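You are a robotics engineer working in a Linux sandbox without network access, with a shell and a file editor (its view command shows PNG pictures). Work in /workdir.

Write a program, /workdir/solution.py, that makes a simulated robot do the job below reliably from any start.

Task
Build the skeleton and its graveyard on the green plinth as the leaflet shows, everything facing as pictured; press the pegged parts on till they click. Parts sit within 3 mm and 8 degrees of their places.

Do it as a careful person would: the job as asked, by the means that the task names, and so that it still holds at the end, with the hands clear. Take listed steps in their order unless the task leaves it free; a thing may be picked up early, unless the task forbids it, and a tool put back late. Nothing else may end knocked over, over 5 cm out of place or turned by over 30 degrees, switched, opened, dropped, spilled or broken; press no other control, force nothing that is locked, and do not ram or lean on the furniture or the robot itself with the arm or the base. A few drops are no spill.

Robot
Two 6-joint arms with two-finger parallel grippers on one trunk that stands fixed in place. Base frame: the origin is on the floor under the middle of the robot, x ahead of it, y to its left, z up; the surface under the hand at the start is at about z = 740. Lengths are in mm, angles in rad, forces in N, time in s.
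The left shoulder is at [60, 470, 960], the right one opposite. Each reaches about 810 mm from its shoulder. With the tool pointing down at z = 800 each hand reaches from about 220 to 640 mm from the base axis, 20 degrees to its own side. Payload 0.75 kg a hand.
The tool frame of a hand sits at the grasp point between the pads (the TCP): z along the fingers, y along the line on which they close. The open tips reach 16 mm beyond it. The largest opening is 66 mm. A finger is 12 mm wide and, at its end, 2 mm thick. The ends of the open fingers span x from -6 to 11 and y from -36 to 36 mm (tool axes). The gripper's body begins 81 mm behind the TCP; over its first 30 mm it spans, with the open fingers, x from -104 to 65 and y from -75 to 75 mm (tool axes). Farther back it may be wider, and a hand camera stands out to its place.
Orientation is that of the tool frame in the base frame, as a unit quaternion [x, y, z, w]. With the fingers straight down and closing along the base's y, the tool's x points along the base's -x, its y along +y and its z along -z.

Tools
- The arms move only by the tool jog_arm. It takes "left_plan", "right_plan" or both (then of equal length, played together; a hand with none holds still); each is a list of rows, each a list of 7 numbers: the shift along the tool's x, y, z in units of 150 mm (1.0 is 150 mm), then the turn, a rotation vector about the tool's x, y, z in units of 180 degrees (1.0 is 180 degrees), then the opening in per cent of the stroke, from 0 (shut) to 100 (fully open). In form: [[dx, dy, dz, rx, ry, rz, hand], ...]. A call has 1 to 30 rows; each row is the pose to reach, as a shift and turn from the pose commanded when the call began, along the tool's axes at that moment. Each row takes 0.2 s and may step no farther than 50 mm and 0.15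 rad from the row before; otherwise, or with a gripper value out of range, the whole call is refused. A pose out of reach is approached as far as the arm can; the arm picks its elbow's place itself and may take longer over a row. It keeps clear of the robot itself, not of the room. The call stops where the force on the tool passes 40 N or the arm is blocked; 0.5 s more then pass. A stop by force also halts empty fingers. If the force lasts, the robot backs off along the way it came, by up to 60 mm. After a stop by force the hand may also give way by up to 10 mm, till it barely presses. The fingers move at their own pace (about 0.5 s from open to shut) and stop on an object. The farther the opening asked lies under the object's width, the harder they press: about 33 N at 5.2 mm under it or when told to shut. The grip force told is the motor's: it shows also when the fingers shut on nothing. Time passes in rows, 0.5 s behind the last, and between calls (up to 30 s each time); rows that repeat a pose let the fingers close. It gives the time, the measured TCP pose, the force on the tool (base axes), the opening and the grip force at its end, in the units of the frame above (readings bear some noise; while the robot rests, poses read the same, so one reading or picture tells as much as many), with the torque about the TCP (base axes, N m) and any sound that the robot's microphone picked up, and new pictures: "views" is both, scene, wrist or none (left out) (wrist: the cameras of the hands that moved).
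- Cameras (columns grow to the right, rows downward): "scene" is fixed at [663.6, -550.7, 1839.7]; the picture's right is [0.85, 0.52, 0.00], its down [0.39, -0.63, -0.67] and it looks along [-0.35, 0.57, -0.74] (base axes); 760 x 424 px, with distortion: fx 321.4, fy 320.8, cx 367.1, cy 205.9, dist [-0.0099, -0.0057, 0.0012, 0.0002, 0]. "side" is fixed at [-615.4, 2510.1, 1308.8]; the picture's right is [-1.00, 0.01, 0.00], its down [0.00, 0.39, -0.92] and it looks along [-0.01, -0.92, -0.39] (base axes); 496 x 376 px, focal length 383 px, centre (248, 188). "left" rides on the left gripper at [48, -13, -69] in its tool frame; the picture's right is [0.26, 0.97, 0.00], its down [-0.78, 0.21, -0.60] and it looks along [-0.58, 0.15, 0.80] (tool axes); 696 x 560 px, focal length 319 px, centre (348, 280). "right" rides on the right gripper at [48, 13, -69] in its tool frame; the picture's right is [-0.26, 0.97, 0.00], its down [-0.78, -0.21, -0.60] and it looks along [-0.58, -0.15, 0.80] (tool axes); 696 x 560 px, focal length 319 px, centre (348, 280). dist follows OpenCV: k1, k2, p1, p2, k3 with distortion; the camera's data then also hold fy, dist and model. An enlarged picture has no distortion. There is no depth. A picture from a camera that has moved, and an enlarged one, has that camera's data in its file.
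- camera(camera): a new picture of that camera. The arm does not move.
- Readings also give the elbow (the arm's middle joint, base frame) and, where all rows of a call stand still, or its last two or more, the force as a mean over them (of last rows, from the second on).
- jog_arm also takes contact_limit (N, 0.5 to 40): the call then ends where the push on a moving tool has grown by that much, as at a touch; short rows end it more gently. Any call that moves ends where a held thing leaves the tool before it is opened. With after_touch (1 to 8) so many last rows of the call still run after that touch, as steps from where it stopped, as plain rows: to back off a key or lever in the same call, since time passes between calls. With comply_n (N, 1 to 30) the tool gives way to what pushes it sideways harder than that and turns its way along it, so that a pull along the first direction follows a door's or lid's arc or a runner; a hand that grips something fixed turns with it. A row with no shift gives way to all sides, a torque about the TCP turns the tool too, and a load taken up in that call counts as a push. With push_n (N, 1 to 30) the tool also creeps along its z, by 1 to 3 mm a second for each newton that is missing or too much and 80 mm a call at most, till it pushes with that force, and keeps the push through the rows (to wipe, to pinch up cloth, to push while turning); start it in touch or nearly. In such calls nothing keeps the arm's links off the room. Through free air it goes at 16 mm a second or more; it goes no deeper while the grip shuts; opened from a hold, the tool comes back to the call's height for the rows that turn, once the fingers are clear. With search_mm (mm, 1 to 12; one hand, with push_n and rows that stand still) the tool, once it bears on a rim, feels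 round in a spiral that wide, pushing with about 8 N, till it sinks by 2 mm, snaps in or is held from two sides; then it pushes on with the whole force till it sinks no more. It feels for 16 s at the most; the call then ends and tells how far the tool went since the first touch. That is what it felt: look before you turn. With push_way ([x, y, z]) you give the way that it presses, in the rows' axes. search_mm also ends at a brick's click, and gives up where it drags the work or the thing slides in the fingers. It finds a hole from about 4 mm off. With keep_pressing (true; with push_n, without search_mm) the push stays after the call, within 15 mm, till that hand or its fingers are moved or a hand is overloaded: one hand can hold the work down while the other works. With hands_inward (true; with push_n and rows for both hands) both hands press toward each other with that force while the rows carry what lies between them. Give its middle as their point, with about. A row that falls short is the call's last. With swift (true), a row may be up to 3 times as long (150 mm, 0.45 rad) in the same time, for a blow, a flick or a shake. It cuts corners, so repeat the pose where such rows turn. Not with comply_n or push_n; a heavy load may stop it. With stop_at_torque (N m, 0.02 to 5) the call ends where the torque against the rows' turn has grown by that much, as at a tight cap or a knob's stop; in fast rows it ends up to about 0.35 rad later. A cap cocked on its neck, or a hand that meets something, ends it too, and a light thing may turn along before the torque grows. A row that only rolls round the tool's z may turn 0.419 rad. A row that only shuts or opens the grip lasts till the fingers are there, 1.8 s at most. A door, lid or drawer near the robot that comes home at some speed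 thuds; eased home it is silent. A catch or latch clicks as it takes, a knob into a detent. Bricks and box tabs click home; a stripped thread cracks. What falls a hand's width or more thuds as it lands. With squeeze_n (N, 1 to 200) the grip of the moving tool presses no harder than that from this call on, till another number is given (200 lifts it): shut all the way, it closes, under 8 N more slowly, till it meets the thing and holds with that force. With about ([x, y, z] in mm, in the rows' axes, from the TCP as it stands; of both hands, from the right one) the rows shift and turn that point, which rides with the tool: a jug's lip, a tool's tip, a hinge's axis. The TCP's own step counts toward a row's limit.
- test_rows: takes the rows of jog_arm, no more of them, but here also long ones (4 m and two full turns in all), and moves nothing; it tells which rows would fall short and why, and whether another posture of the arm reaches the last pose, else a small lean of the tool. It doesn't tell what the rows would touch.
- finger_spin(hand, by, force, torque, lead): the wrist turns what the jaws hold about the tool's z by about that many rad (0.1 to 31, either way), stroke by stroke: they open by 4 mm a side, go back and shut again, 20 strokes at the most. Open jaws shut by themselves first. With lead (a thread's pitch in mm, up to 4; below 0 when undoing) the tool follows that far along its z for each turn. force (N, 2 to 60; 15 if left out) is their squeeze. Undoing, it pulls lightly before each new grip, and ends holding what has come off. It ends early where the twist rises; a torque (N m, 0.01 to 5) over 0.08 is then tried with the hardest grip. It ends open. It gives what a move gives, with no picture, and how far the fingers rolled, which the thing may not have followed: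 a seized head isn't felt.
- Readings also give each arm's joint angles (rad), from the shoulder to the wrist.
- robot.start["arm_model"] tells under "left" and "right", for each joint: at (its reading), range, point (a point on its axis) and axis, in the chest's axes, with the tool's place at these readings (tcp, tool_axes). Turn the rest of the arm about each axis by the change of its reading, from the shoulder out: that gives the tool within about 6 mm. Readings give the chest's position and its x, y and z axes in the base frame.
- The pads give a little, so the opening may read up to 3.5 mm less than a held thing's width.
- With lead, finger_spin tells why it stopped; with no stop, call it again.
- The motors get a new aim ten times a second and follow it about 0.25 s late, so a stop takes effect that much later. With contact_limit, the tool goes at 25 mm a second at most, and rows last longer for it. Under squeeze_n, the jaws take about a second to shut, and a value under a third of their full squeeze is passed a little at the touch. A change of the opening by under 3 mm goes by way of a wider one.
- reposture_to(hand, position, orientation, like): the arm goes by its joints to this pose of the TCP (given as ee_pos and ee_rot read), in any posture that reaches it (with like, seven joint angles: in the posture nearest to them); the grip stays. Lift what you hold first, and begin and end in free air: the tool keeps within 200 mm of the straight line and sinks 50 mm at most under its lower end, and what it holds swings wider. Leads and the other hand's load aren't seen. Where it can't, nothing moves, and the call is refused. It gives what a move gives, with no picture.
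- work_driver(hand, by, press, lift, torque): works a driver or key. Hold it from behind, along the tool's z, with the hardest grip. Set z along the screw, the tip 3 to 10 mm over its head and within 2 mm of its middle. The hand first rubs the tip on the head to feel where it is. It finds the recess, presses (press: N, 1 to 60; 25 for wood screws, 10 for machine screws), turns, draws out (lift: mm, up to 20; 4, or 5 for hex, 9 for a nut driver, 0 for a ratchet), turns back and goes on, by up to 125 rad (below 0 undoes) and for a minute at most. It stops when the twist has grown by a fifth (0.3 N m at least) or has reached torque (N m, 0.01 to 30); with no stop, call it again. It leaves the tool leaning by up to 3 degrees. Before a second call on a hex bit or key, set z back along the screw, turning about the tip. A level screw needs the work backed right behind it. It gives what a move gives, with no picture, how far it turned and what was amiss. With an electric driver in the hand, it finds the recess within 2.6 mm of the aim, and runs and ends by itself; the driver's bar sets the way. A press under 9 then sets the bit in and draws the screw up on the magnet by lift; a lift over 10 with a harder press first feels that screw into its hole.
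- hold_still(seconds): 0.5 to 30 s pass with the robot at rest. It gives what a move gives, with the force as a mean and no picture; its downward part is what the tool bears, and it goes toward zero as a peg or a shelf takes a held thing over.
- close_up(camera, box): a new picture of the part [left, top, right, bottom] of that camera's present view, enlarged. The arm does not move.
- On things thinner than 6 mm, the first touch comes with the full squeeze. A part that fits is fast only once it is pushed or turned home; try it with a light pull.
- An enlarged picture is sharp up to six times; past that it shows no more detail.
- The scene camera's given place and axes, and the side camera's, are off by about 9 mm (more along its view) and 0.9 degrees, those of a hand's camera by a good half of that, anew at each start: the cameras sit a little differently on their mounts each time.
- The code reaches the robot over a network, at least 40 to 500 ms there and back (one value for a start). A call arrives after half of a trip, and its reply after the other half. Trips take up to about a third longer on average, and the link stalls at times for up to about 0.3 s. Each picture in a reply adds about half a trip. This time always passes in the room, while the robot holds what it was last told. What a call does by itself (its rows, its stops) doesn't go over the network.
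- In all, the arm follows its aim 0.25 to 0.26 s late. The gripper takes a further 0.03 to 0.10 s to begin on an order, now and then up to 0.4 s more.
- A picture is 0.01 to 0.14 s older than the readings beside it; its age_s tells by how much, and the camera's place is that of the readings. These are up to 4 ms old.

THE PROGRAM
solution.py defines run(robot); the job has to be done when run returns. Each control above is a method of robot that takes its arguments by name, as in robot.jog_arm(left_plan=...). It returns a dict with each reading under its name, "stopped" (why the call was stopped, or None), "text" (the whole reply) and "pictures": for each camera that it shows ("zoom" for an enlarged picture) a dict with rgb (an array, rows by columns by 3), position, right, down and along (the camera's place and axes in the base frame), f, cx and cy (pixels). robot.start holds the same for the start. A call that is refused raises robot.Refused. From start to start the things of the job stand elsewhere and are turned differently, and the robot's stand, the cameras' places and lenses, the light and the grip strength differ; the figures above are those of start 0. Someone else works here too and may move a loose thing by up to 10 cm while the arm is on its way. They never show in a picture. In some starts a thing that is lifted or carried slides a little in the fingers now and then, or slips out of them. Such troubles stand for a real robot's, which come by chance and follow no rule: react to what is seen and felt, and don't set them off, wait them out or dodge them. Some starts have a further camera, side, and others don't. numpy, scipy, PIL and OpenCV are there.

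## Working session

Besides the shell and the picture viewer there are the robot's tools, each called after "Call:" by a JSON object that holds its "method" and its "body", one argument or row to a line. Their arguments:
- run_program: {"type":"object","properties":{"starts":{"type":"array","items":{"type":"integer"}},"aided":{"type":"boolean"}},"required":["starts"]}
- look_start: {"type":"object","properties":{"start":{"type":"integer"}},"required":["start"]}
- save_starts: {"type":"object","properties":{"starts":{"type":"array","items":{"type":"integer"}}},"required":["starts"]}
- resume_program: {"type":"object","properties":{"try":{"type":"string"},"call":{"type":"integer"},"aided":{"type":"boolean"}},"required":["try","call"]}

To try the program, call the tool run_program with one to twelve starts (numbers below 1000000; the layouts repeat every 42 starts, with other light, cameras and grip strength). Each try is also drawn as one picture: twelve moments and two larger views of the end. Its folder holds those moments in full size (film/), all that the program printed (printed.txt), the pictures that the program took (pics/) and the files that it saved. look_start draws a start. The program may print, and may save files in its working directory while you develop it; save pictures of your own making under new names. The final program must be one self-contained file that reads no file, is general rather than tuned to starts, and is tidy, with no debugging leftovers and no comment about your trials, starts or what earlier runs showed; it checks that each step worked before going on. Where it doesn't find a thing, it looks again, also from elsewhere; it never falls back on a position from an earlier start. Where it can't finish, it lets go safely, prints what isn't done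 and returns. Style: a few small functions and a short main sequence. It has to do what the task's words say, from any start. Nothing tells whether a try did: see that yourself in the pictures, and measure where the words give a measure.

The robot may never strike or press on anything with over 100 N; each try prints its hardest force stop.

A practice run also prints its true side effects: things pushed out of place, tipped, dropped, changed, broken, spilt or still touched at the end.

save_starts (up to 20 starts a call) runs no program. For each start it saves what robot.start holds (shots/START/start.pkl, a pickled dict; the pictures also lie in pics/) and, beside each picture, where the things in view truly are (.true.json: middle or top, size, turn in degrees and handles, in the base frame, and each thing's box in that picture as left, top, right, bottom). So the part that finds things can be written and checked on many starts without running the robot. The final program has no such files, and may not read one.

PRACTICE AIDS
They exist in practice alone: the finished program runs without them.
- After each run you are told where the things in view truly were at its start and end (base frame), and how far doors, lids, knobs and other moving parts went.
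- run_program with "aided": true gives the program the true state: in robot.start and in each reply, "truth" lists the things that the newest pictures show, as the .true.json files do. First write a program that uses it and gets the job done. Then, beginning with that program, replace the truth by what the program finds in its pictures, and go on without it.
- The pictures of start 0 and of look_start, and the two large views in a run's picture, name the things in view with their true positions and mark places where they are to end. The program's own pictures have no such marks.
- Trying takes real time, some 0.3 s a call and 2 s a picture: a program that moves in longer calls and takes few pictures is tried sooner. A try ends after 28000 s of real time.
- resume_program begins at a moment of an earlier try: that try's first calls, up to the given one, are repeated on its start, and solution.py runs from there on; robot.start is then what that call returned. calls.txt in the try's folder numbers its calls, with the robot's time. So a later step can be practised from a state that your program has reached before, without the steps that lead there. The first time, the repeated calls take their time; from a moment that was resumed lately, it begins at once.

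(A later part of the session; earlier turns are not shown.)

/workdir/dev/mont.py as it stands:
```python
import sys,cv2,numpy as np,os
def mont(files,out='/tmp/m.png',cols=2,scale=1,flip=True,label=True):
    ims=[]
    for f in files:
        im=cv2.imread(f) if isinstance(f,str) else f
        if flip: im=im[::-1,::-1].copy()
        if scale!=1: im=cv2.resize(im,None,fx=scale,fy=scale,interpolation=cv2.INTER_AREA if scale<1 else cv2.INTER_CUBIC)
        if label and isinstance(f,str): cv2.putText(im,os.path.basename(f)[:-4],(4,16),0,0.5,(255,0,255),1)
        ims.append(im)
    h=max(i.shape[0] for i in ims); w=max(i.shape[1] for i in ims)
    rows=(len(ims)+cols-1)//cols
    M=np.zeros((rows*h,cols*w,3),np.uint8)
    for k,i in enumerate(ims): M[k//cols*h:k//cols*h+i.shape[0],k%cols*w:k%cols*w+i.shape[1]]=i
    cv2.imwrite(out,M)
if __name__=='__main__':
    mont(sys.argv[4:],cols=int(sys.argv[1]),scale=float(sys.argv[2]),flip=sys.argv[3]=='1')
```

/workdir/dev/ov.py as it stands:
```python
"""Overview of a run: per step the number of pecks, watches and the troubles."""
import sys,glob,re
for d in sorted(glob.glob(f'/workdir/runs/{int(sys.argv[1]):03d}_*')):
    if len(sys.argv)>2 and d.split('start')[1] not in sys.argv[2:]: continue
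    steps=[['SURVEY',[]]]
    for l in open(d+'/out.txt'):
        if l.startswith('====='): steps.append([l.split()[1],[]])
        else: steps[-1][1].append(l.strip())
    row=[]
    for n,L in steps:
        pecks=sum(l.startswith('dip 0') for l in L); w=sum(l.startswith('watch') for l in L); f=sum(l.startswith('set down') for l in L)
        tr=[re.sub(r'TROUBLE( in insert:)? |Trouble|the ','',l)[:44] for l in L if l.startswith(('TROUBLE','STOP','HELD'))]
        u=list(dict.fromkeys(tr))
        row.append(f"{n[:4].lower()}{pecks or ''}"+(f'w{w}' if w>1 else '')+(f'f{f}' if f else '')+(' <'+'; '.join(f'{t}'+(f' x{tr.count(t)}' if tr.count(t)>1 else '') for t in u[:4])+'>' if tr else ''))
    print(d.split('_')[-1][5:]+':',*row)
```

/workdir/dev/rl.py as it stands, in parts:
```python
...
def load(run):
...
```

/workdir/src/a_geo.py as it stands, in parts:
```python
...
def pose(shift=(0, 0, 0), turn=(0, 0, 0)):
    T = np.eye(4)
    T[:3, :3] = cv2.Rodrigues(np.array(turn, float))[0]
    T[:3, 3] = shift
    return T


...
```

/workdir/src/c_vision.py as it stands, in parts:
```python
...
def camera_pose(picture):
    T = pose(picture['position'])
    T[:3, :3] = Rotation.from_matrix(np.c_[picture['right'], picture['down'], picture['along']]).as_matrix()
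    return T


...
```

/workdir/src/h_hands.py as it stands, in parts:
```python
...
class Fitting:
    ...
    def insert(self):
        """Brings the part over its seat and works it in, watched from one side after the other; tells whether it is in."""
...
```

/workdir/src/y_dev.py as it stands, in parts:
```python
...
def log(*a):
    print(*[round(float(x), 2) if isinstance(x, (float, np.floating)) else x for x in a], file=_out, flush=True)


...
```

```bash
cd /workdir; cat src/g_find.py; cat dev/lint.py; cat dev/t64.py
```

```text
# ---------------------------------------------------------------- finding things

# how far a pose may be from its guess
STANDING, SEATED, TUMBLED = (4, 4, 2, 0.015, 0.015, 0.1), (3, 3, 3, 0.02, 0.02, 0.04), (4, 4, 4, 0.1, 0.1, 0.1)
BLACK = ('fence', 'raven', 'hat')


def channels(view):
    return np.moveaxis(cv2.GaussianBlur(view.image, (0, 0), 1.5), 2, 0)


def green_patch(view):
    """The area and the middle of the largest green patch on the table that could be the plinth."""
    r, g, b = channels(view)
    labels = cv2.connectedComponents(np.uint8((g > 1.02 * r) & (g > 1.12 * b) & (g > 0.3) & (view.free > 0)))[1]
    patches = [(0, None)]
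    for k in np.argsort(-np.bincount(labels.ravel())[1:])[:4] + 1:
        hull = cv2.convexHull(view.ground(np.argwhere(labels == k)[::5, ::-1], TABLE + 13)[:, :2].astype('f'))
        (x, y), sides, _ = cv2.minAreaRect(hull)
        if max(sides) < 260 and min(sides) > 70 and x < 680:
            patches.append((cv2.contourArea(hull), (x, y)))
    return max(patches, key=FIRST)


def blue_mat(views):
    """The least and the greatest x and y of the mat."""
    points = []
    for view in views:
        r, g, b = channels(view)
        blue = cv2.morphologyEx(np.uint8((b > 1.08 * r) & (g > 1.05 * r) & (b > 0.3) & (view.free > 0)), cv2.MORPH_OPEN, np.ones((7, 7)))
        ground = view.ground(np.argwhere(blue)[::7, ::-1], TABLE)
        points.append(ground[norm(ground - view.camera[:3, 3], axis=1) < 600, :2])
    cells, hits = np.unique(np.concatenate(points) // 5, axis=0, return_counts=True)
    if (hits > 2).sum() < 1000:
        raise Trouble('the mat is not to be seen')
    return np.percentile(cells[hits > 2] * 5 + 2.5, [0.5, 99.5], axis=0)


def lookouts(arm, roll=0.0):
    """Tool poses from which the arm's camera sees its half of the table."""
    poses = []
    for x, y in ((250, 370), (250, 100), (470, 100), (470, 370)):
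        target = np.array([x, y * arm.outward, TABLE])
        away = np.arctan2(*(target - SHOULDER[arm.side])[1::-1])
        tries = (tool_looking_at(arm, target, 400, slanted(away, slope), roll, -0.5) for slope in rad([0, 10, 20, 30]))
        poses += [T for T in tries if slack(arm.side, T) > 0.15][:1]
    return poses


def tour(table, near, roll=0.0):
    """Takes the hands from lookout to lookout, the nearest first, and gives each arm with its view."""
    stops = [(arm, T) for arm in table.arms for T in lookouts(arm, roll)]
    for arm, T in stops if near is None else sorted(stops, key=lambda stop: norm(stop[1][:2, 3] - near)):
        table.park(arm.other)
        arm.opening = 0 if arm.held else OPEN
        arm.travel(T)
        yield arm, arm.look()


def unchanged(table, view):
    """The pixels that look as they did at the start from about the same place."""
    old, near = min(table.views, key=lambda old: norm(old.camera[:3, 3] - view.camera[:3, 3])), np.ones((7, 7))
    source = old.pixel(view.ground(np.indices(view.free.shape)[::-1].reshape(2, -1).T, TABLE + 10)).reshape(*view.free.shape, 2)
    before = old.at(old.image, source)
    change = np.maximum(view.image - cv2.dilate(before, near), cv2.erode(before, near) - view.image).max(2)
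    return cv2.erode(np.uint8(change < 0.04) * old.at(old.free, source), near) > 0


def traced(view, things, width):
    """The pixels near the edges of the things."""
    mask = np.zeros_like(view.free)
    for thing in things:
        for u, v in outline(view, thing.shape, thing.T, [other for other in things if other is not thing])[1].clip(-99, 9999):
            cv2.circle(mask, (round(u), round(v)), width, 1, -1)
    return mask > 0


def sights(table, view, known, seen):
    """Places on and near the mat, other than those seen, where something shows outside the known pixels; the most striking first."""
    dx, dy = (cv2.Sobel(view.image, -1, i, 1 - i, scale=1 / 8) for i in (1, 0))
    weight = cv2.erode(view.free, np.ones((5, 5))) * ~known / ((dx * dx + dy * dy).sum(2) + 0.03 ** 2)
    xx, xy, yy = (cv2.GaussianBlur(weight * products.sum(2), (0, 0), 9) for products in (dx * dx, dx * dy, dy * dy))
    corners = (xx + yy) / 2 - np.hypot((xx - yy) / 2, xy)
    peaks = np.argwhere((corners == cv2.dilate(corners, np.ones((21, 21)))) & (corners > 0.07))
    places = view.ground(peaks[np.argsort(-corners[tuple(peaks.T)]), ::-1], TABLE + 18)
    inside = ((places[:, :2] > table.mat[0] - [50, 130]) & (places[:, :2] < table.mat[1] + [90, 130])).all(1)
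    printed = (places[:, 0] > table.mat[1, 0] + 35) & (abs(places[:, 1] - table.mat[:, 1].mean()) < 215)
    for place in places[inside & ~printed & (unit(view.camera[:3, 3] - places)[:, 2] > 0.8)]:
        if all(norm(place - other) > 18 for other in seen):
            seen.append(place)
            yield place


def has_colour(view, part, T):
    """Whether the colour that shows where the part is taken to be could be its own."""
    pixels = view.image[view.covered([Thing(part.shape, T)]) & (view.free > 0)]
    r, g, b = np.median(pixels, axis=0) if len(pixels) else (0, 0, 1)
    if part.name in BLACK:
        return r < 0.72 and b < 1.15 * r
    return r > 0.5 and b < 1.08 * r and g < 1.04 * r and (r > 1.2 * g and r > 1.6 * b) == (part.name == 'pumpkin')


def recognise(table, view, part, guesses, radius, by_colour=False):
    """The best fit of the part near any of the guessed poses, facing any way."""
    others, spread = table.others(part), STANDING if all(map(upright, guesses)) else TUMBLED
    fits = search(view, part.shape, guesses, radius, spread, others, keep=6 + len(guesses) // 80, blur=5)
    fits = [fit for fit in fits if not by_colour or has_colour(view, part, fit.T)] or [Fit(guesses[0])]
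    if fits[0].score > 0.4 and part.name not in ALIKE:
        fits = [refine(view, part.shape, fits[0].T @ pose(turn=Z * a), spread, others, (4, 3, 3)) for a in rad(np.arange(0, 360, 45))]
    return max(fits, key=lambda fit: fit.evidence)


def track(view, shape, T, radius, spread, others, axes=(X, Y)):
    """The best fit right at the pose T, where the shape is thought to be, or within the radius."""
    guesses = [T @ pose(turn=Z * a) for a in rad([-4, 0, 4])]
    fits = [search(view, shape, guesses, reach, spread, others, axes, keep, 5)[0] for reach, keep in ((radius, 5), (3, 1))]
    return max(fits, key=lambda fit: fit.evidence)


def lowered(view, T, drop):
    """T moved along the line of sight, where a picture tells least, so that it sinks by about so much."""
    ray = 0.025 * (T[:3, 3] - view.camera[:3, 3])
    return pose(-drop * ray * ray[2] / (1 + ray[2] ** 2)) @ T


def rested(table, view, thing, T):
    """The pose T, as found in the view, with the thing at rest on what lies under it."""
    def height(T):
        points = apply(T, shape.corners)
        return (points[:, 2] - table.floor(points, thing)).min()

    shape = thing.shape
    for down in shape.undersides[shape.undersides @ -T[2, :3] > 0.99][:1]:
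        T = T @ pose(shape.middle) @ swing(down, -T[2, :3]) @ pose(-shape.middle)
    T = lowered(view, T, height(T))
    return raised(T, -height(T))


def find_standing(table, parts):
    """Finds the parts that stand about, from enlarged pictures of whatever is not known."""
    best = {part: Fit(None) for part in parts}
    for roll, enough in ((0, 0.58), (0.8, 0.5), (-0.8, 0.45)):
        seen = []
        for arm, view in tour(table, None, roll):
            for place in sights(table, view, view.covered(table.things, 4), seen):
                if gap(place[None], [part for part in parts if part not in best]) > 15:
                    zoom = close_look(arm, place + box(120, 120, 0, 0), 0)
                    fits = {part: recognise(table, zoom, part, part.turned(flat(*place[:2], TABLE)), 32, by_colour=True) for part in best}
                    part = max(fits, key=lambda part: fits[part].evidence)
                    log('  sight', place[:2], *[f'{p.name[:3]} {f.score:.2f}/{f.evidence:.0f}' for p, f in fits.items() if f.length])
                    if fits[part].length > 2.5 * part.shape.radius:
                        best[part] = max(best[part], fits[part], key=lambda fit: fit.evidence)
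                for part in [part for part in best if best[part].score > enough]:
                    part.put(level(best.pop(part).T))
                    table.things.append(part)
                    log('found', part.name, twist(part.T) * D)
                if not best:
                    return
    raise Missing(*best)


def fallen_poses(table, view, part, place):
    """The poses in which a lost part may show at that place."""
    spot = view.ground(view.pixel(place), table.floor(place[None], part)[0] + 8)[0] - Z * 8
    resting = [T for rest in part.rests() for T in part.turned(part.shape.laid(rest, spot))]
    return resting + [base.T @ seat for seat, base in part.seats]


def find_again(table, part):
    """Finds a part that has been dropped, knocked or moved: in a seat, or at rest in any attitude."""
    table.things, near, best, seen_in = table.others(part), part.middle, Fit(None), None
    large = [thing for thing in table.things if thing.name in TOPS]
    haunts = [part] + [Thing(part.shape, base.T @ seat) for seat, base in part.seats]
    for roll in (0, 0.8, -0.8):
        for arm, view in tour(table, near[:2], roll):
            known = unchanged(table, view) | traced(view, large, 5) | view.covered(table.others(*large), 4)
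            for place in islice(sights(table, view, known & ~view.covered(haunts, 8), []), 7):
                zoom = close_look(arm, place + box(140, 140, 0, 0), 0)
                zoom.free[traced(zoom, table.things, round(4 * zoom.f / view.f))] = 0
                fit = recognise(table, zoom, part, fallen_poses(table, zoom, part, place), 36, by_colour=True)
                log('  sight', place[:2], fit.score, fit.length / part.shape.radius, fit.evidence, -fit.T[2, :3])
                arm.robot.note('fit', name=part.name, T=fit.T)  # DEV
                if fit.length > 3 * part.shape.radius and fit.evidence > best.evidence:
                    best, seen_in = fit, zoom
                if best.score > 0.7:
                    break
            if best.score > 0.58:
                break
        if best.score < 0.55 and 'plinth' in [thing.name for thing in part.stack]:
            return table.things.append(part)
        if best.score > 0.46:
            seats = [(seat, base) for seat, base in part.seats if any(apart(T, best.T, 40) < 9 for T in part.alike(base.T @ seat))]
            part.put(*seats[-1] if seats else [rested(table, seen_in, part, best.T)])
            log('found again', part.name, part.base, part.middle, -part.T[2, :3])
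            return table.things.append(part)
    raise Missing(part)


def find_large(table, base, views):
    """Finds the plinth, the tray or the rack, with all that sits on it, in the first view that shows it well."""
    shape, best = joined(table.borne_by(base), base.T), Fit(None)
    for view in views:
        middle = view.ground(view.centre - [0, 0.4 * view.f], TABLE)[0]
        fit = search(view, shape, base.turned(pose(middle)), 200, (6, 6, 4, 0.02, 0.02, 0.1), keep=6, blur=4)[0]
        best = max(best, fit, key=lambda fit: (fit.score > 0.5, fit.evidence))
        if best.score > 0.66 and best.length > 6 * shape.radius:
            break
    log('found', base.name, best.score, best.length / shape.radius, twist(best.T) * D if best.score else '')
    if best.score < 0.5:
        raise Lost(base)
    base.put(level(best.T))


def survey(table):
    """Learns the arms' errors and where all the parts are."""
    table.calibration.forget()
    shots = [(arm, view.picture) for arm, view in tour(table, None)]
    for arm in table.arms:
        measure_mount(arm, [picture for eye, picture in shots if eye is arm])
    around = max((green_patch(arm.view(picture)) for arm, picture in shots), key=FIRST)[1]
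    if not around:
        raise Trouble('not found: plinth')
    for arm in table.arms[::-1]:
        table.park(arm.other)
        calibrate(arm, around)
    table.views = [arm.view(picture) for arm, picture in shots]
    table.lay_out(blue_mat(table.views))
    table.things = [Part('plinth', table.calibration.plinth())]
    arm.robot.note('cal', x=arm.calibration.x, P=arm.calibration.P)  # DEV
    for name, members in PACKED.items():
        holder = Part(name, np.eye(4))
        table.things += [holder] + [Part(member, place, holder) for member, place in members]
        find_large(table, holder, chain(table.views, (view for _, view in tour(table, None, 0.8))))
    find_standing(table, [Part(name) for name in PEGGED])
    return True
import ast,sys,builtins
t=ast.parse(open('/workdir/solution.py').read())
defined=set(dir(builtins))|{'STATE'}
for n in ast.walk(t):
    if isinstance(n,ast.Name) and isinstance(n.ctx,ast.Store): defined.add(n.id)
    elif isinstance(n,(ast.FunctionDef,ast.ClassDef)): defined.add(n.name)
    elif isinstance(n,ast.arg): defined.add(n.arg)
    elif isinstance(n,ast.alias): defined.add((n.asname or n.name).split('.')[0])
    elif isinstance(n,ast.ExceptHandler) and n.name: defined.add(n.name)
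used={n.id for n in ast.walk(t) if isinstance(n,ast.Name) and isinstance(n.ctx,ast.Load)}
attrs={n.attr for n in ast.walk(t) if isinstance(n,ast.Attribute)}
print('undefined',used-defined)
print('unused',{n.name for n in ast.walk(t) if isinstance(n,(ast.FunctionDef,ast.ClassDef)) and n.name not in used|attrs and n.name[0]!='_'}|{(n.asname or n.name) for n in ast.walk(t) if isinstance(n,ast.alias) and (n.asname or n.name) not in used})
from lib import *
import lib
# open-loop replay of one step of a logged run through the present code
run,label,which=sys.argv[1],sys.argv[2],int(sys.argv[3])
L=load('/workdir/runs/'+run.replace('_','_start'))
k0=[k for k,(n,kw,r) in enumerate(L) if n=='note' and kw['what']=='state' and kw['label']==label][which]
last=[r for n,kw,r in L[:k0] if 'left_ee_pos' in r][-1]
class R:
    Refused=KeyError
    def __init__(s): s.k=k0; s.last=last; s.start=dict(last,pictures=L[0][2]['pictures']); s.boot=True
    def note(s,*a,**k): pass
    def test_rows(s,**k): return {'text':''}
    def nxt(s):
        k=s.k
        while L[k][0] in('note','test_rows'): k+=1
        return k
    def jog_arm(s,**kw):
        k=s.nxt(); side=[x for x in kw if x.endswith('_plan')][0]
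        if L[k][0]=='jog_arm' and side in L[k][1]: s.k=k+1; s.last=L[k][2]
        return s.last
    def close_up(s,camera,box):
        while not(L[s.k][0]=='close_up' and L[s.k][1]['camera']==camera):
            if 'left_ee_pos' in L[s.k][2]:
                s.last=L[s.k][2]
                for a in table.arms: a.read(s.last)
            s.k+=1
        s.k+=1; return L[s.k-1][2]
    def camera(s,camera): return {'pictures':{camera:s.start['pictures'][camera]}}
lib.said=lambda r:''
g=dict(vars(lib)); exec(open('/workdir/dev/common.py').read(),g)
table,todo=g['restore'](R(),L[k0][1]['state'])
name,base,seat=todo[0]
part=next(p for p in table.named(name) if p.stack[-1].name!='plinth')
_f=Arm.follow
def follow(s,path,free=True):
    try: _f(s,path,False)
    except Trouble: pass
Arm.follow=follow
for _ in range(2): print(add_part(table,part,table.named(base)[0],seat))
```

```bash
cd /workdir/dev; export OMP_NUM_THREADS=1; cat rl.py; for s in 173 175; do echo == $s; awk '/===== SKULL/,/===== HAT/' ../runs/041_start$s/out.txt | cut -c1-220; done; cat > /tmp/h.py <<'E'
import sys,pickle,glob,collections
cnt=collections.Counter()
for d in sorted(glob.glob('/workdir/runs/041_*')):
    f=open(d+'/log.pkl','rb')
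    while True:
        try: n,kw,r=pickle.load(f)
        except EOFError: break
        t=r.get('text','')
        for l in t.split('\n'):
            if 'heard' in l: cnt[(n,l[l.index('heard')-20 if l.index('heard')>20 else 0:][:120])]+=1
for k,v in cnt.most_common(30): print(v,k)
E
python /tmp/h.py
```

```text
import pickle,cv2,glob
class Pic(dict):
    def __getitem__(s,k):
        v=dict.__getitem__(s,k)
        if k=='rgb' and v.ndim<3: return cv2.imdecode(v,1)
        return v
def load(run):
    d=run if '/' in str(run) else sorted(glob.glob(f'/workdir/runs/{int(run):03d}_*'))[0]
    L=[]
    with open(d+'/log.pkl','rb') as f:
        while True:
            try: n,kw,r=pickle.load(f)
            except (EOFError,pickle.UnpicklingError): break
            if 'pictures' in r: r['pictures']={c:Pic(p) for c,p in r['pictures'].items()}
            L.append((n,kw,r))
    return L
== 173
===== SKULL call 1071 real 3035
  plan skull left cost 3.41 lean 10.0 10.0 w 39 from [579.3 160.1] goal [329.1  -2.7 883.3  -0.   -0.  -90.2]
  locate skull 0.78 4.53 [ 1.8  0.4  1.6 -0.4  0.1  0.7]
  sighted skull 0.73 [ 0.  -0.3  1.4 -0.3  0.2 -0.1]
  sighted skull 0.7 [-0.  -0.2  0.7  0.1  0.   0. ]
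  width 38.6 39 [-0.  -0.  -1.9]
  lock left 0.68 2402.45 [ 1.3  0.8  0.8 -0.1  0.2  0.1]
  watch 0.11 210 [-0.2  0.9 -0.3] [ 0.4 -0.7  1.5  1.4  1.5 -0.3]
  lock right 0.63 3092.27 [-0.9  0.7 -0.5 -0.  -0.4 -0.2]
  measure [-0.6 -2.  24.7 -0.2  0.3  0.5] dH [ 0.3 -0.  -0.5 -0.1  0.1 -0.4] dB [ 0.1  0.5 -0. ] [-0.   0.1  0.2] 0.67 0.77 0.58 0.66 0.60 0.65
    aimed 1 [0.  0.5 8.5] 0.43
  measure [-0.1 -0.1  7.9 -0.  -0.2  0.4] dH [ 0.6  0.1  0.5  0.2  0.  -0.1] dB [ 0.  -0.   0.1] [-0.   0.3  0.2] 0.64 0.76 0.56 0.67 0.63 0.65
    aimed 0 [-0.1 -0.1  7.9] 0.35
    dip 0 [-0.2 -1.2  7.3]
    dip 4 [ 0.3 -0.8  7.2]
    dip 6 [ 0.8 -0.8  7. ]
    dip 8 [ 1.1 -0.7  6.9]
  measure [ 0.6 -0.9  6.5  0.2 -0.4  0.4] dH [-0.1  0.4  0.2 -0.1 -0.2  0. ] dB [0.  0.2 0.2] [ 0.1  0.2 -0.2] 0.63 0.76 0.56 0.67 0.62 0.65
    aimed 4 [-0.2  0.  12.8] 0.81
  measure [-0.   0.6 12.7  0.4 -0.5  0.1] dH [ 0.1 -0.1  0.1 -0.  -0.2 -0. ] dB [-0.  -0.4 -0.1] [-0.  -0.2  0.2] 0.67 0.79 0.57 0.69 0.63 0.63
    aimed 1 [ 0.8  0.7 12.9] 0.36
    dip 0 [-1.5 -0.2  0.8]
  measure [-0.4  1.  -0.1 -0.4  0.4  0.3] dH [ 0.2  0.4 -0.  -0.   0.1 -0.2] dB [-1.  -1.2  0.3] [-0.4 -1.1  0. ] 0.66 0.78 0.53 0.67 0.58 0.65
    press 2 [-0.   1.4 -0.1 -0.5  0.6  0.2] [-7.4 13.1  0.2] 38.6
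    press 4 [ 0.1  2.7 -0.5 -0.1  0.7  0.1] [ 1.7 -4.3 12.2] 38.6
    press 6 [ 0.1  3.1 -0.5  0.   0.7  0.1] [-3.2  4.1 11.9] 38.6
    press 8 [ 0.2  3.6 -0.4  0.4  0.8  0.1] [-3.7  2.6 13.4] 38.6
    press 11 [ 0.7  5.1 -0.5  1.   0.9  0.1] [-7.   8.6 15.3] 38.6
    relaxed [ 1.3  5.5 -0.5  1.1  0.9 -0. ]
    swung 0.46 0.49 [ 1.6  0.1  1.1 -1.1  2.4  0.2]
  measure [-0.2  2.5  0.2 -0.   0.8  0.1] dH [-0.1 -0.   0.2 -0.3  1.9  0.2] dB [ 1.5  1.4 -0.6] [ 0.1  1.6 -0.5] 0.60 0.71 0.52 0.67 0.46 0.57
  lock right 0.62 2848.34 [ 0.7 -0.3  0.4  0.4 -0.5 -0.2]
  check right 0.62 0.55 271.71 1.13 [ 2.3  1.8  1.  -0.9 -0.1  1.7] far 0.59 262.23 1.25
===== HAT call 1147 real 3329
== 175
===== SKULL call 1045 real 3322
  plan skull right cost 0.0 lean 0.0 0.0 w 39 from [ 348.6 -169.1] goal [330.3  -3.7 883.3  -0.   -0.  -90.2]
  locate skull 0.67 5.55 [-1.   0.5  1.3 -0.  -0.4  0.2]
  sighted skull 0.64 [ 0.1 -0.4  1.2 -0.1 -0.3 -0.1]
  sighted skull 0.61 [-0.2  0.1  0.9  0.1 -0.  -0.2]
  width 38.9 39 [0.4 0.  0.9]
  lock right 0.69 2078.65 [-0.8  0.8  0.1  0.3 -0.2  0.1]
  watch 0.36 270 [-0.2 -0.9 -0.3] [-0.3 -0.8  1.4 -1.3  1.6  0.6]
  lock left 0.61 3797.57 [ 0.8 -0.3  1.  -0.3  0.1  0.2]
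    swung 0.48 0.49 [-3.   0.1  0.9 -0.8 -0.2 -0.8]
  measure [ 0.8 -1.  25.3 -0.7 -0.2 -0.1] dH [-0.   0.7 -0.7 -0.1  0.4 -0.2] dB [ 0.1  0.5 -0.1] [-0.2  0.1 -0.1] 0.67 0.70 0.49 0.62 0.48 0.52
    aimed 0 [-0.2  0.3  9.3] 0.14
  measure [ 0.5 -0.1  8.9 -0.3 -0.3  0.4] dH [ 0.4 -0.5  0.3  0.2  0.1 -0.4] dB [-0.1 -0.   0.2] [-0.  -0.1 -0.2] 0.64 0.70 0.47 0.58 0.51 0.53
    aimed 1 [ 0.1  0.3 10.7] 0.54
    dip 0 [-0.9  0.8  5.6]
    dip 4 [0.  0.8 1.3]
  crept [0.  0.3 1.1 0.  0.  0. ]
    swung 0.49 0.49 [-2.7  0.3  0.6 -0.5  0.2 -0.2]
  measure [-0.3  1.3  0.3 -0.7 -0.4  0.3] dH [ 0.2  0.  -0.1 -0.2  0.   0. ] dB [-0.  -0.5 -0. ] [ 0.2 -0.3  0.1] 0.63 0.70 0.43 0.58 0.49 0.52
    press 2 [-0.4  1.3  0.4 -0.7 -0.4  0.4] [-0.4 -0.7  4.2] 38.9
    press 4 [-0.5  1.6  0.3 -0.6 -0.4  0.4] [-2.6 -3.5  7. ] 38.9
    press 6 [-0.3  1.6  0.5 -0.8 -0.3  0.3] [-1.2 -2.9 10.3] 38.9
    press 8 [-0.4  1.7  0.4 -0.9 -0.2  0.3] [ 3.1  3.9 15.8] 38.9
    press 11 [-0.2  2.2  0.3 -1.3  0.1 -0.1] [ 1.8  2.7 16.3] 38.9
    press 14 [ 0.4  2.5  0.4 -1.4  0.4 -0.2] [-1.3 -4.  19.4] 38.9
    press 17 [ 0.4  2.3  0.4 -1.6  0.7 -0.3] [ 2.3  3.1 23.1] 38.9
    relaxed [ 0.4  1.9  0.5 -1.6  0.7 -0.3]
    swung 0.48 0.48 [-2.6  1.2  0.6 -0.  -0.2 -0.1]
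  measure [-0.   1.5  0.3 -1.   0.2 -0.1] dH [-0.4 -0.   0.1  0.1 -0.3  0.1] dB [0.2 0.7 0. ] [ 0.1  0.5 -0.3] 0.62 0.69 0.45 0.60 0.48 0.52
  lock left 0.59 3501.07 [-0.3 -0.1  0.6 -0.1 -0.2  0.4]
  check left 0.58 0.47 246.38 1.01 [-2.5  1.7  1.3 -0.9 -0.2  0.6] far 0.51 238.73 1.61
===== HAT call 1112 real 3570
82 ('jog_arm', 'heard: snap')
```

```bash
cd /workdir/dev; export OMP_NUM_THREADS=1; cat > /tmp/h2.py <<'E'
import sys,glob; sys.path.insert(0,'/workdir/dev')
from rl import load
import numpy as np
np.set_printoptions(precision=1,suppress=True,linewidth=200)
def show(L,a,b):
    for k in range(a,b):
        n,kw,r=L[k]
        if n in('note','test_rows'): continue
        if n=='jog_arm':
            s=[x for x in kw if x.endswith('_plan')][0][:-5]
            print('   ',k,'jog',s,len(kw[s+'_plan']),'t',r['clock'],np.array(r[s+'_ee_pos']),np.array(r[s+'_contact_force']),'SNAP' if 'snap' in r['text'] else '')
        else:
            print('   ',k,n,kw.get('camera'),'t',r.get('clock'),[ (s,np.array(r[s+'_ee_pos']),np.array(r[s+'_contact_force'])) for s in('left','right') if s+'_ee_pos' in r], r['text'][:80].replace('\n','|'), [np.array(p['position']) for p in r['pictures'].values()])
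for d in sorted(glob.glob('/workdir/runs/041_*')):
    L=load(d); cur=None; snaps=0
    for k,(n,kw,r) in enumerate(L):
        if n=='note' and kw['what']=='state': cur=kw['label']
        if n=='jog_arm' and 'snap' in r['text']:
            s=[x for x in kw if x.endswith('_plan')][0]
            if len(kw[s])==1:
                print(d[-3:],cur); show(L,k-12,k+1)
E
python /tmp/h2.py
```

```text
169 ribcage
    1152 close_up right t None [] 4.70 times; it has an f, cx and cy of its own [array([ 324.1, -258.7,  920.7])]
    1156 jog left 6 t 1531.0 [332.4  -8.8 885.5] [-2.9  5.6  2. ] 
    1157 jog left 6 t 1532.8 [332.4  -8.9 885.4] [ 0.8 -1.   4.3] 
    1158 jog left 6 t 1534.6 [332.6  -8.  879.8] [ 2.8 -3.   2.2] 
    1159 close_up left t None [] 1.75 times; it has an f, cx and cy of its own [array([323.1,  40. , 950.3])]
    1161 close_up right t None [] 4.70 times; it has an f, cx and cy of its own [array([ 324. , -258.7,  920.8])]
    1163 jog left 1 t 1538.4 [332.5  -7.9 879.3] [ 1.3 -2.3  2.5] SNAP
175 raven
    796 close_up left t None [] 4.55 times; it has an f, cx and cy of its own [array([350.1, 290. , 946.7])]
    800 jog right 7 t 1371.2 [346.7  61.4 838.9] [0.9 1.7 0. ] 
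    801 jog right 6 t 1373.3 [346.5  60.2 834.6] [-2.1 -4.   1.6] 
    802 jog right 6 t 1375.4 [346.1  59.8 832.4] [-1.7 -4.1  2.4] 
    803 jog right 6 t 1377.5 [346.   59.5 828.5] [-1.8 -4.4  2.1] 
    804 close_up right t None [] 1.91 times; it has an f, cx and cy of its own [array([333.4,  -3.4, 884. ])]
    806 close_up left t None [] 4.52 times; it has an f, cx and cy of its own [array([350.3, 289.9, 947.1])]
    808 jog right 1 t 1381.3 [345.9  59.5 828.2] [-2.4 -3.7  1.6] SNAP
180 hat
    1472 close_up right t None [] 3.20 times; it has an f, cx and cy of its own [array([ 419.7, -199.9, 1019.2])]
    1476 jog left 6 t 2056.6 [365.5  -8.2 974.4] [ 0.7 -2.6  3.1] 
    1477 jog left 6 t 2058.4 [365.6  -8.2 972.8] [-1.2  2.9  1. ] 
    1478 jog left 6 t 2060.2 [365.8  -8.  968.4] [-1.6  2.6  1.4] 
    1479 close_up left t None [] 1.87 times; it has an f, cx and cy of its own [array([ 325.3,   37.5, 1029.2])]
    1481 close_up right t None [] 3.28 times; it has an f, cx and cy of its own [array([ 419.8, -199.8, 1019.1])]
    1483 jog left 1 t 2065.8 [366.2  -8.3 967.4] [-0.5  2.1  1.9] SNAP
```

```bash
cd /workdir/dev; export OMP_NUM_THREADS=1; cat > /tmp/h3.py <<'E'
import sys,glob; sys.path.insert(0,'/workdir/dev')
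from lib import *
from rl import load
np.set_printoptions(precision=1,suppress=True,linewidth=200)
def ee(r,s):
    T=pose(r[s+'_ee_pos']); T[:3,:3]=Rotation.from_quat(r[s+'_ee_rot']).as_matrix(); return T
def show(L,a,b,side):
    nom={s:inv(ee(L[0][2],s))@camera_pose(L[0][2]['pictures'][s]) for s in('left','right')}
    for k in range(a,b):
        n,kw,r=L[k]
        if n=='jog_arm':
            s=[x for x in kw if x.endswith('_plan')][0][:-5]
            print('   ',k,'jog',s,len(kw[s+'_plan']),'t',r['clock'],np.array(r[side+'_ee_pos']),np.array(r[side+'_contact_force']),'SNAP' if 'snap' in r['text'] else '')
        elif n=='close_up' and kw['camera']==side:
            print('   ',k,'pic              ',(camera_pose(r['pictures']['zoom'])@inv(nom[side]))[:3,3])
for d,ks,side in (('169',(1156,1166),'left'),('175',(800,812),'right'),('180',(1476,1486),'left')):
    L=load('/workdir/runs/041_start'+d); print(d); show(L,*ks,side)
for d,side in (('173','left'),('175','right')):
    L=load('/workdir/runs/041_start'+d)
    k1=[k for k,(n,kw,r) in enumerate(L) if n=='note' and kw['what']=='state' and kw['label']=='hat'][0]
    print(d); show(L,k1-48,k1,side)
E
python /tmp/h3.py
```

```text
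169
    1156 jog left 6 t 1531.0 [332.4  -8.8 885.5] [-2.9  5.6  2. ] 
    1157 jog left 6 t 1532.8 [332.4  -8.9 885.4] [ 0.8 -1.   4.3] 
    1158 jog left 6 t 1534.6 [332.6  -8.  879.8] [ 2.8 -3.   2.2] 
    1159 pic               [333.7  -7.1 879.7]
    1163 jog left 1 t 1538.4 [332.5  -7.9 879.3] [ 1.3 -2.3  2.5] SNAP
175
    800 jog right 7 t 1371.2 [346.7  61.4 838.9] [0.9 1.7 0. ] 
    801 jog right 6 t 1373.3 [346.5  60.2 834.6] [-2.1 -4.   1.6] 
    802 jog right 6 t 1375.4 [346.1  59.8 832.4] [-1.7 -4.1  2.4] 
    803 jog right 6 t 1377.5 [346.   59.5 828.5] [-1.8 -4.4  2.1] 
    804 pic               [346.3  59.8 828.4]
    808 jog right 1 t 1381.3 [345.9  59.5 828.2] [-2.4 -3.7  1.6] SNAP
    811 jog right 6 t 1383.7 [346.3  60.3 829.7] [2.8 4.8 0.2] 
180
    1476 jog left 6 t 2056.6 [365.5  -8.2 974.4] [ 0.7 -2.6  3.1] 
    1477 jog left 6 t 2058.4 [365.6  -8.2 972.8] [-1.2  2.9  1. ] 
    1478 jog left 6 t 2060.2 [365.8  -8.  968.4] [-1.6  2.6  1.4] 
    1479 pic               [365.6  -9.  968.9]
    1483 jog left 1 t 2065.8 [366.2  -8.3 967.4] [-0.5  2.1  1.9] SNAP
    1484 pic               [365.8  -9.1 967.5]
173
    1508 pic               [332.2  -4.1 936.7]
    1512 jog left 1 t 2197.3 [332.2  -4.3 936.5] [ 0.7 -3.  13.3] 
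    1515 jog left 8 t 2200.2 [333.3  -3.5 943.9] [-3.2  5.9 -1. ] 
    1516 jog left 8 t 2202.6 [332.7  -3.3 939.7] [-1.9  4.7 -2.7] 
    1517 jog left 7 t 2204.8 [333.9  -5.  944.1] [ 4.5 -7.1  1. ] 
    1518 jog left 7 t 2207.0 [332.   -2.3 941.5] [-5.3  9.2 -3.9] 
    1519 jog left 7 t 2209.1 [333.   -3.4 942.7] [ 2.4 -4.1  1.3] 
    1520 jog left 7 t 2211.2 [333.   -3.5 942.8] [-1.8  3.6 -1.3] 
    1521 pic               [332.9  -3.5 942.9]
    1527 jog left 7 t 2219.2 [333.   -4.2 943. ] [ 3.1 -5.   1.4] 
    1528 jog left 6 t 2221.1 [332.7  -2.7 930.9] [-0.2  1.1  3.7] 
    1529 pic               [332.3  -2.7 931.1]
    1533 jog left 1 t 2226.8 [332.9  -3.1 930.2] [-0.7  2.1  4. ] 
    1536 jog left 7 t 2229.7 [332.9  -3.3 930.2] [-6.1 10.2  0. ] 
    1537 jog left 6 t 2231.6 [333.3  -3.7 930.2] [-7.4 13.1  0.2] 
    1538 jog left 6 t 2233.5 [334.3  -3.9 929.9] [ 1.7 -4.3 12.2] 
    1539 jog left 6 t 2235.4 [334.6  -3.9 929.9] [-3.2  4.1 11.9] 
    1540 jog left 6 t 2237.3 [334.8  -4.1 930. ] [-3.7  2.6 13.4] 
    1541 jog left 6 t 2239.2 [335.8  -4.7 930. ] [-7.   8.6 15.3] 
    1542 jog left 6 t 2241.1 [336.1  -5.3 930.1] [ 2.2 -2.9  3.3] 
    1543 pic               [336.   -5.3 930.2]
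    1547 jog left 1 t 2246.7 [336.1  -5.6 930.2] [ 0.9 -2.5  1.3] 
    1550 jog left 3 t 2249.6 [335.9  -5.8 931.5] [-1.7  2.  -0.1] 
    1551 jog left 11 t 2252.5 [337.4  -1.4 976.3] [ 2.  -4.7  1.2] 
175
    1455 jog right 11 t 2378.2 [334.2  -2.3 939.3] [4.9 6.4 0.7] 
    1456 jog right 7 t 2380.4 [332.3  -4.1 938.9] [-1.5 -3.4 -2.4] 
    1457 jog right 8 t 2382.9 [335.2  -4.6 938.9] [ 0.1 -2.5 -2.2] 
    1458 jog right 7 t 2385.2 [334.9  -3.8 939.4] [3.3 4.2 0.9] 
    1459 jog right 7 t 2387.5 [334.8  -3.6 940.3] [ 0.7 -0.1 -1.1] 
    1460 pic               [335.1  -3.6 940.1]
    1466 jog right 7 t 2396.2 [335.1  -3.3 942.2] [-0.4 -0.8 -0.1] 
    1467 jog right 6 t 2398.3 [335.7  -2.4 937. ] [0.1 0.  3.4] 
    1468 jog right 6 t 2400.4 [335.9  -2.9 932.7] [-1.1 -2.5  3.1] 
    1469 pic               [336.   -2.8 932.5]
    1473 jog right 1 t 2407.2 [335.9  -2.6 931.6] [-0.1 -1.3  3.4] 
    1474 pic               [335.9  -2.5 931.7]
    1478 jog right 1 t 2413.9 [336.   -2.6 931.6] [-0.7 -0.2  3.5] 
    1481 jog right 7 t 2417.6 [335.9  -2.5 931.7] [-3.1 -6.2  0.9] 
    1482 jog right 6 t 2419.7 [336.   -2.5 931.7] [-0.4 -0.7  4.2] 
    1483 jog right 6 t 2421.8 [336.2  -2.4 931.6] [-2.6 -3.5  7. ] 
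    1484 jog right 6 t 2423.8 [336.4  -2.7 931.8] [-1.2 -2.9 10.3] 
    1485 jog right 6 t 2425.9 [336.6  -2.7 931.7] [ 3.1  3.9 15.8] 
    1486 jog right 6 t 2428.0 [337.4  -3.2 931.5] [ 1.8  2.7 16.3] 
    1487 jog right 6 t 2430.1 [337.7  -4.1 931.5] [-1.3 -4.  19.4] 
    1488 jog right 6 t 2432.2 [337.7  -4.3 931.4] [ 2.3  3.1 23.1] 
    1489 jog right 6 t 2434.3 [337.3  -4.3 931.5] [-0.9 -0.7 -1.4] 
    1490 pic               [337.6  -4.1 931.2]
    1494 jog right 1 t 2441.2 [337.2  -4.2 931.5] [-1.2 -1.1 -0.9] 
    1497 jog right 3 t 2444.6 [337.3  -4.  931.6] [-0.9 -0.1 -0.1] 
    1498 jog right 11 t 2447.9 [338.9  -2.1 978.2] [3.4 6.6 3.4] 
```

```bash
cd /workdir; diff old/src7/h_hands.py src/h_hands.py; diff old/src7/c_vision.py src/c_vision.py; grep -h -B2 -A1 "cannot be made out" runs/041_*/out.txt | cut -c1-200; cd dev; python ov.py 041
```

```text
66a67
>     table.shunned.append(planned)
72d72
<         table.shunned.append(planned)
73a74
>     table.shunned.pop()
205a207
>         self.anchor = self.part.place  # the pose in the hand that was last made sure of
271c273
<         """Pushes the part home, a pegged one till it clicks."""
---
>         """Pushes the part home: a pegged one till it clicks, while any other is kept lightly pressed."""
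275c277
<         for force in (2, 4, 6, 8, 11, 14, 17):
---
>         for force in (2, 4, 6, 8, 11) + (14, 17) * pegged:
280,283c282,283
<         arm.push(self.point, 0 * Z)
<         if not pegged and norm(self.offset[:2, 3]) > 1.5:
<             arm.nudge(self.point, 0.8 * self.miss(0), [0, 4], free=False)
<             log('    eased', twist(self.offset) * D)
---
>         arm.push(self.point, -Z * (0 if pegged else 1.5))
>         log('    relaxed', twist(self.offset) * D)
320a321
>             """The base and the held part as the working hand's camera finds them, and both as the watcher's does."""
322c323
<             held = arm.tool @ nudged(pose(PAD), x[6:]) @ pose(-PAD) @ part.place
---
>             held = arm.tool @ nudged(pose(PAD), x[6:]) @ pose(-PAD) @ self.anchor
325a327
>             """Corrects the state by the shape at pose j; gives the length of the edges that served."""
327,328c329,331
<             guesses = [guess] + [arm.tool @ pinched(inv(arm.tool) @ guess, arm.grasp)] * (j == 1)
<             fit = search(view, shape, guesses, radius, (3, 3, 3, 0.02, 0.02, 0.04), things, view.camera[:3, :2].T, keep=3, blur=5)[0]
---
>             guesses = {1: [guess, arm.tool @ pinched(inv(arm.tool) @ guess, arm.grasp)], 3: [guess @ inv(self.anchor) @ part.place]}
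>             fits = search(view, shape, guesses.get(j, [guess]), radius, SEATED, things, view.camera[:3, :2].T, keep=3, blur=5)
>             fit = max(fits, key=lambda fit: fit.convincing)
335,336c338
<             good = fit.score > 0.33 and fit.length > 25
<             good = good and state.update(lambda x: twist(inv(fit.T) @ poses(x)[j]), fit.noise(view, [floor] * 3 + [0.008] * 3))
---
>             good = fit.convincing and state.update(lambda x: twist(inv(fit.T) @ poses(x)[j]), fit.noise(view, [floor] * 3 + [0.008] * 3))
339c341
<             return good
---
>             return good * fit.length
347c349
<         views, blocks, found = {}, {}, {}
---
>         views, blocks, found, start = {}, {}, {}, arm.tool
352c354
<             views[j], blocks[j] = close_look(eye, np.r_[apply(held, part.shape.corners), near], 6), self.blocks(eye, held @ inv(part.place))
---
>             views[j], blocks[j] = close_look(eye, np.r_[apply(held, part.shape.corners), near], 6), self.blocks(eye, held @ inv(self.anchor))
354c356,361
<             found[j] |= find(views[j], j, base.shape, 1.5, around(j, base.shape, 1), 0.2)
---
>             found[j] += find(views[j], j, base.shape, 1.5, around(j, base.shape, 1), 0.2)
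>         if self.height < self.entry + 1.5:
>             arm.listen()
>             if apart(start, arm.tool, 50) > 1:
>                 log('  crept', twist(inv(start) @ arm.tool) * D)
>                 return self.measure(radius + 1)
362,363c369,370
<         if self.height < self.entry:
<             arm.listen()
---
>         if found[1] > 40 or apart(self.anchor, part.place, 40) > 5:
>             self.anchor = part.place
378a386
>                     self.anchor = self.part.place
400,405c408,414
<         fit = search(view, self.part.shape, [base.T @ self.seat], 3, (3, 3, 3, 0.02, 0.02, 0.04), hidden + things, view.camera[:3, :2].T, 3, 5)[0]
<         off = twist(inv(base.T @ self.seat) @ fit.T)
<         across = norm(np.cross(off[:3], unit(apply(inv(T), view.camera[:3, 3]))))
<         log('  check', eye.side, base.score, fit.score, fit.length, across, off * D)
<         self.arm.robot.note('placed', name=self.part.name, T=fit.T)  # DEV
<         return fit.score > 0.33 and across < 2.5 and norm(off[3:5]) < rad(6)
---
>         T, axes = base.T @ self.seat, view.camera[:3, :2].T
>         near = search(view, self.part.shape, [T], 3, SEATED, hidden + things, axes, keep=3, blur=5)[0]
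>         far = track(view, self.part.shape, T, 12, (4, 4, 4, 0.05, 0.05, 0.08), hidden + things, axes)
>         near_by, far_by = (norm(np.cross((fit.T - T)[:3, 3], unit((view.camera - T)[:3, 3]))) for fit in (near, far))
>         log('  check', eye.side, base.score, near.score, near.length, near_by, twist(inv(T) @ near.T) * D, 'far', far.score, far.length, far_by)
>         self.arm.robot.note('placed', name=self.part.name, T=near.T)  # DEV
>         return near.score > 0.33 and near_by < 2.5 and upright(inv(T) @ near.T) and (far_by < 5 or far.score < near.score)
85a86
>         self.convincing = length > 12 and score > np.interp(length, (30, 90), (0.52, 0.33))
    swung 0.45 0.5 [-0.9  0.3  0.6  0.6  5.8  0.6]
  measure [ 0.9 -0.5  0.6 -2.2 -1.   0.6] dH [-0.5 -0.3 -0.2 -0.2  0.1 -0. ] dB [-0.   0.4  0.1] [-0.2 -0.2 -0.1] 0.62 0.65 0.55 0.56 0.45! 0.43
  TROUBLE in insert: the arm and its seat cannot be made out
  TROUBLE in insert: no hand can watch the seat
168: survf2 fenc1 fenc1 cros1 grav1 cand1 pump2f1 rave1f1 <STOP None [ 1.1 -0.9  1.8 -0.1  0.8 -0.2] [0; ('arm could not get there')> pelv1 leg1 leg1 back1 ribc1 arm1 arm1 skul1 hat1
169: survf2 fenc1 fenc2 cros1 grav1 cand2 pump1 rave1 pelv1 leg1 leg1 back1 ribc1 arm1 arm1 skul1 hat1
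170: survf5 fenc1 fenc5w2 cros1 grav1 cand1 pump1 rave1 pelv1 leg2 leg1 back1 ribc1 arm1 arm1 skul1 hat1
171: survf3 fenc1 fenc1 cros3 grav1 cand1 pump1f1 rave1 pelv1 leg1 leg2 back1 ribc1 arm1 <arm and its seat cannot be made out; no hand can watch seat x2> arm1 skul1f1 hat1
172: survf3 <Lost(plinth)> fenc1 fenc1 cros1 grav1 cand1 pump1f1 rave1 pelv1 leg1 leg1 back1 ribc1 arm1 arm1 skul1 hat1
173: survf3 <Lost(plinth)> fenc1 fenc4 cros1 grav1 cand1 pump1f1 rave1 pelv1 leg1 leg1 back1 ribc1 arm1 arm1 skul2 hat1
174: survf1 fenc3 fenc1 cros2 grav1 cand1 pump1 rave2f1 pelv1 leg1 leg1 back1 ribc1 arm1f1 arm1 skul1 hat1
175: survf3 fenc1 fenc2 cros1 grav1 cand1 pump1 rave1f1 pelv1 leg1 leg1 back1f1 ribc1 arm1 arm1 skul1 hat1f1
176: survf4 fenc3 fenc1 cros1 grav1 cand1 pump1 rave1f1 pelv1 leg1 leg1 back1 ribc1f1 <Lost(ribcage); STOP stopped in row 9 (right hand): held thi; ('stopped in row 9 (right hand): held thing > arm1 arm1 skul1f1 hat1
178: survf2 <('skull slipped out')> fenc2 fenc1 cros1 grav1 cand1 pump1 rave2 pelv1 leg1 leg1 back1 ribc1 arm1 arm1 skul1 hat1
179: survf3 fenc1 fenc1 cros1 grav1 cand1 pump2 rave1 pelv1 leg1 leg1 back1 <('backbone stands otherwise than was thought> ribc1 arm1 arm1 skul1 hat1 <('there is no free way for arm')>
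180: survf2 fenc1 fenc1 cros1 grav1 cand1 pump1f1 rave1 pelv1 leg1 leg1 back1 ribc1 arm1 arm1 skul1 hat1
```

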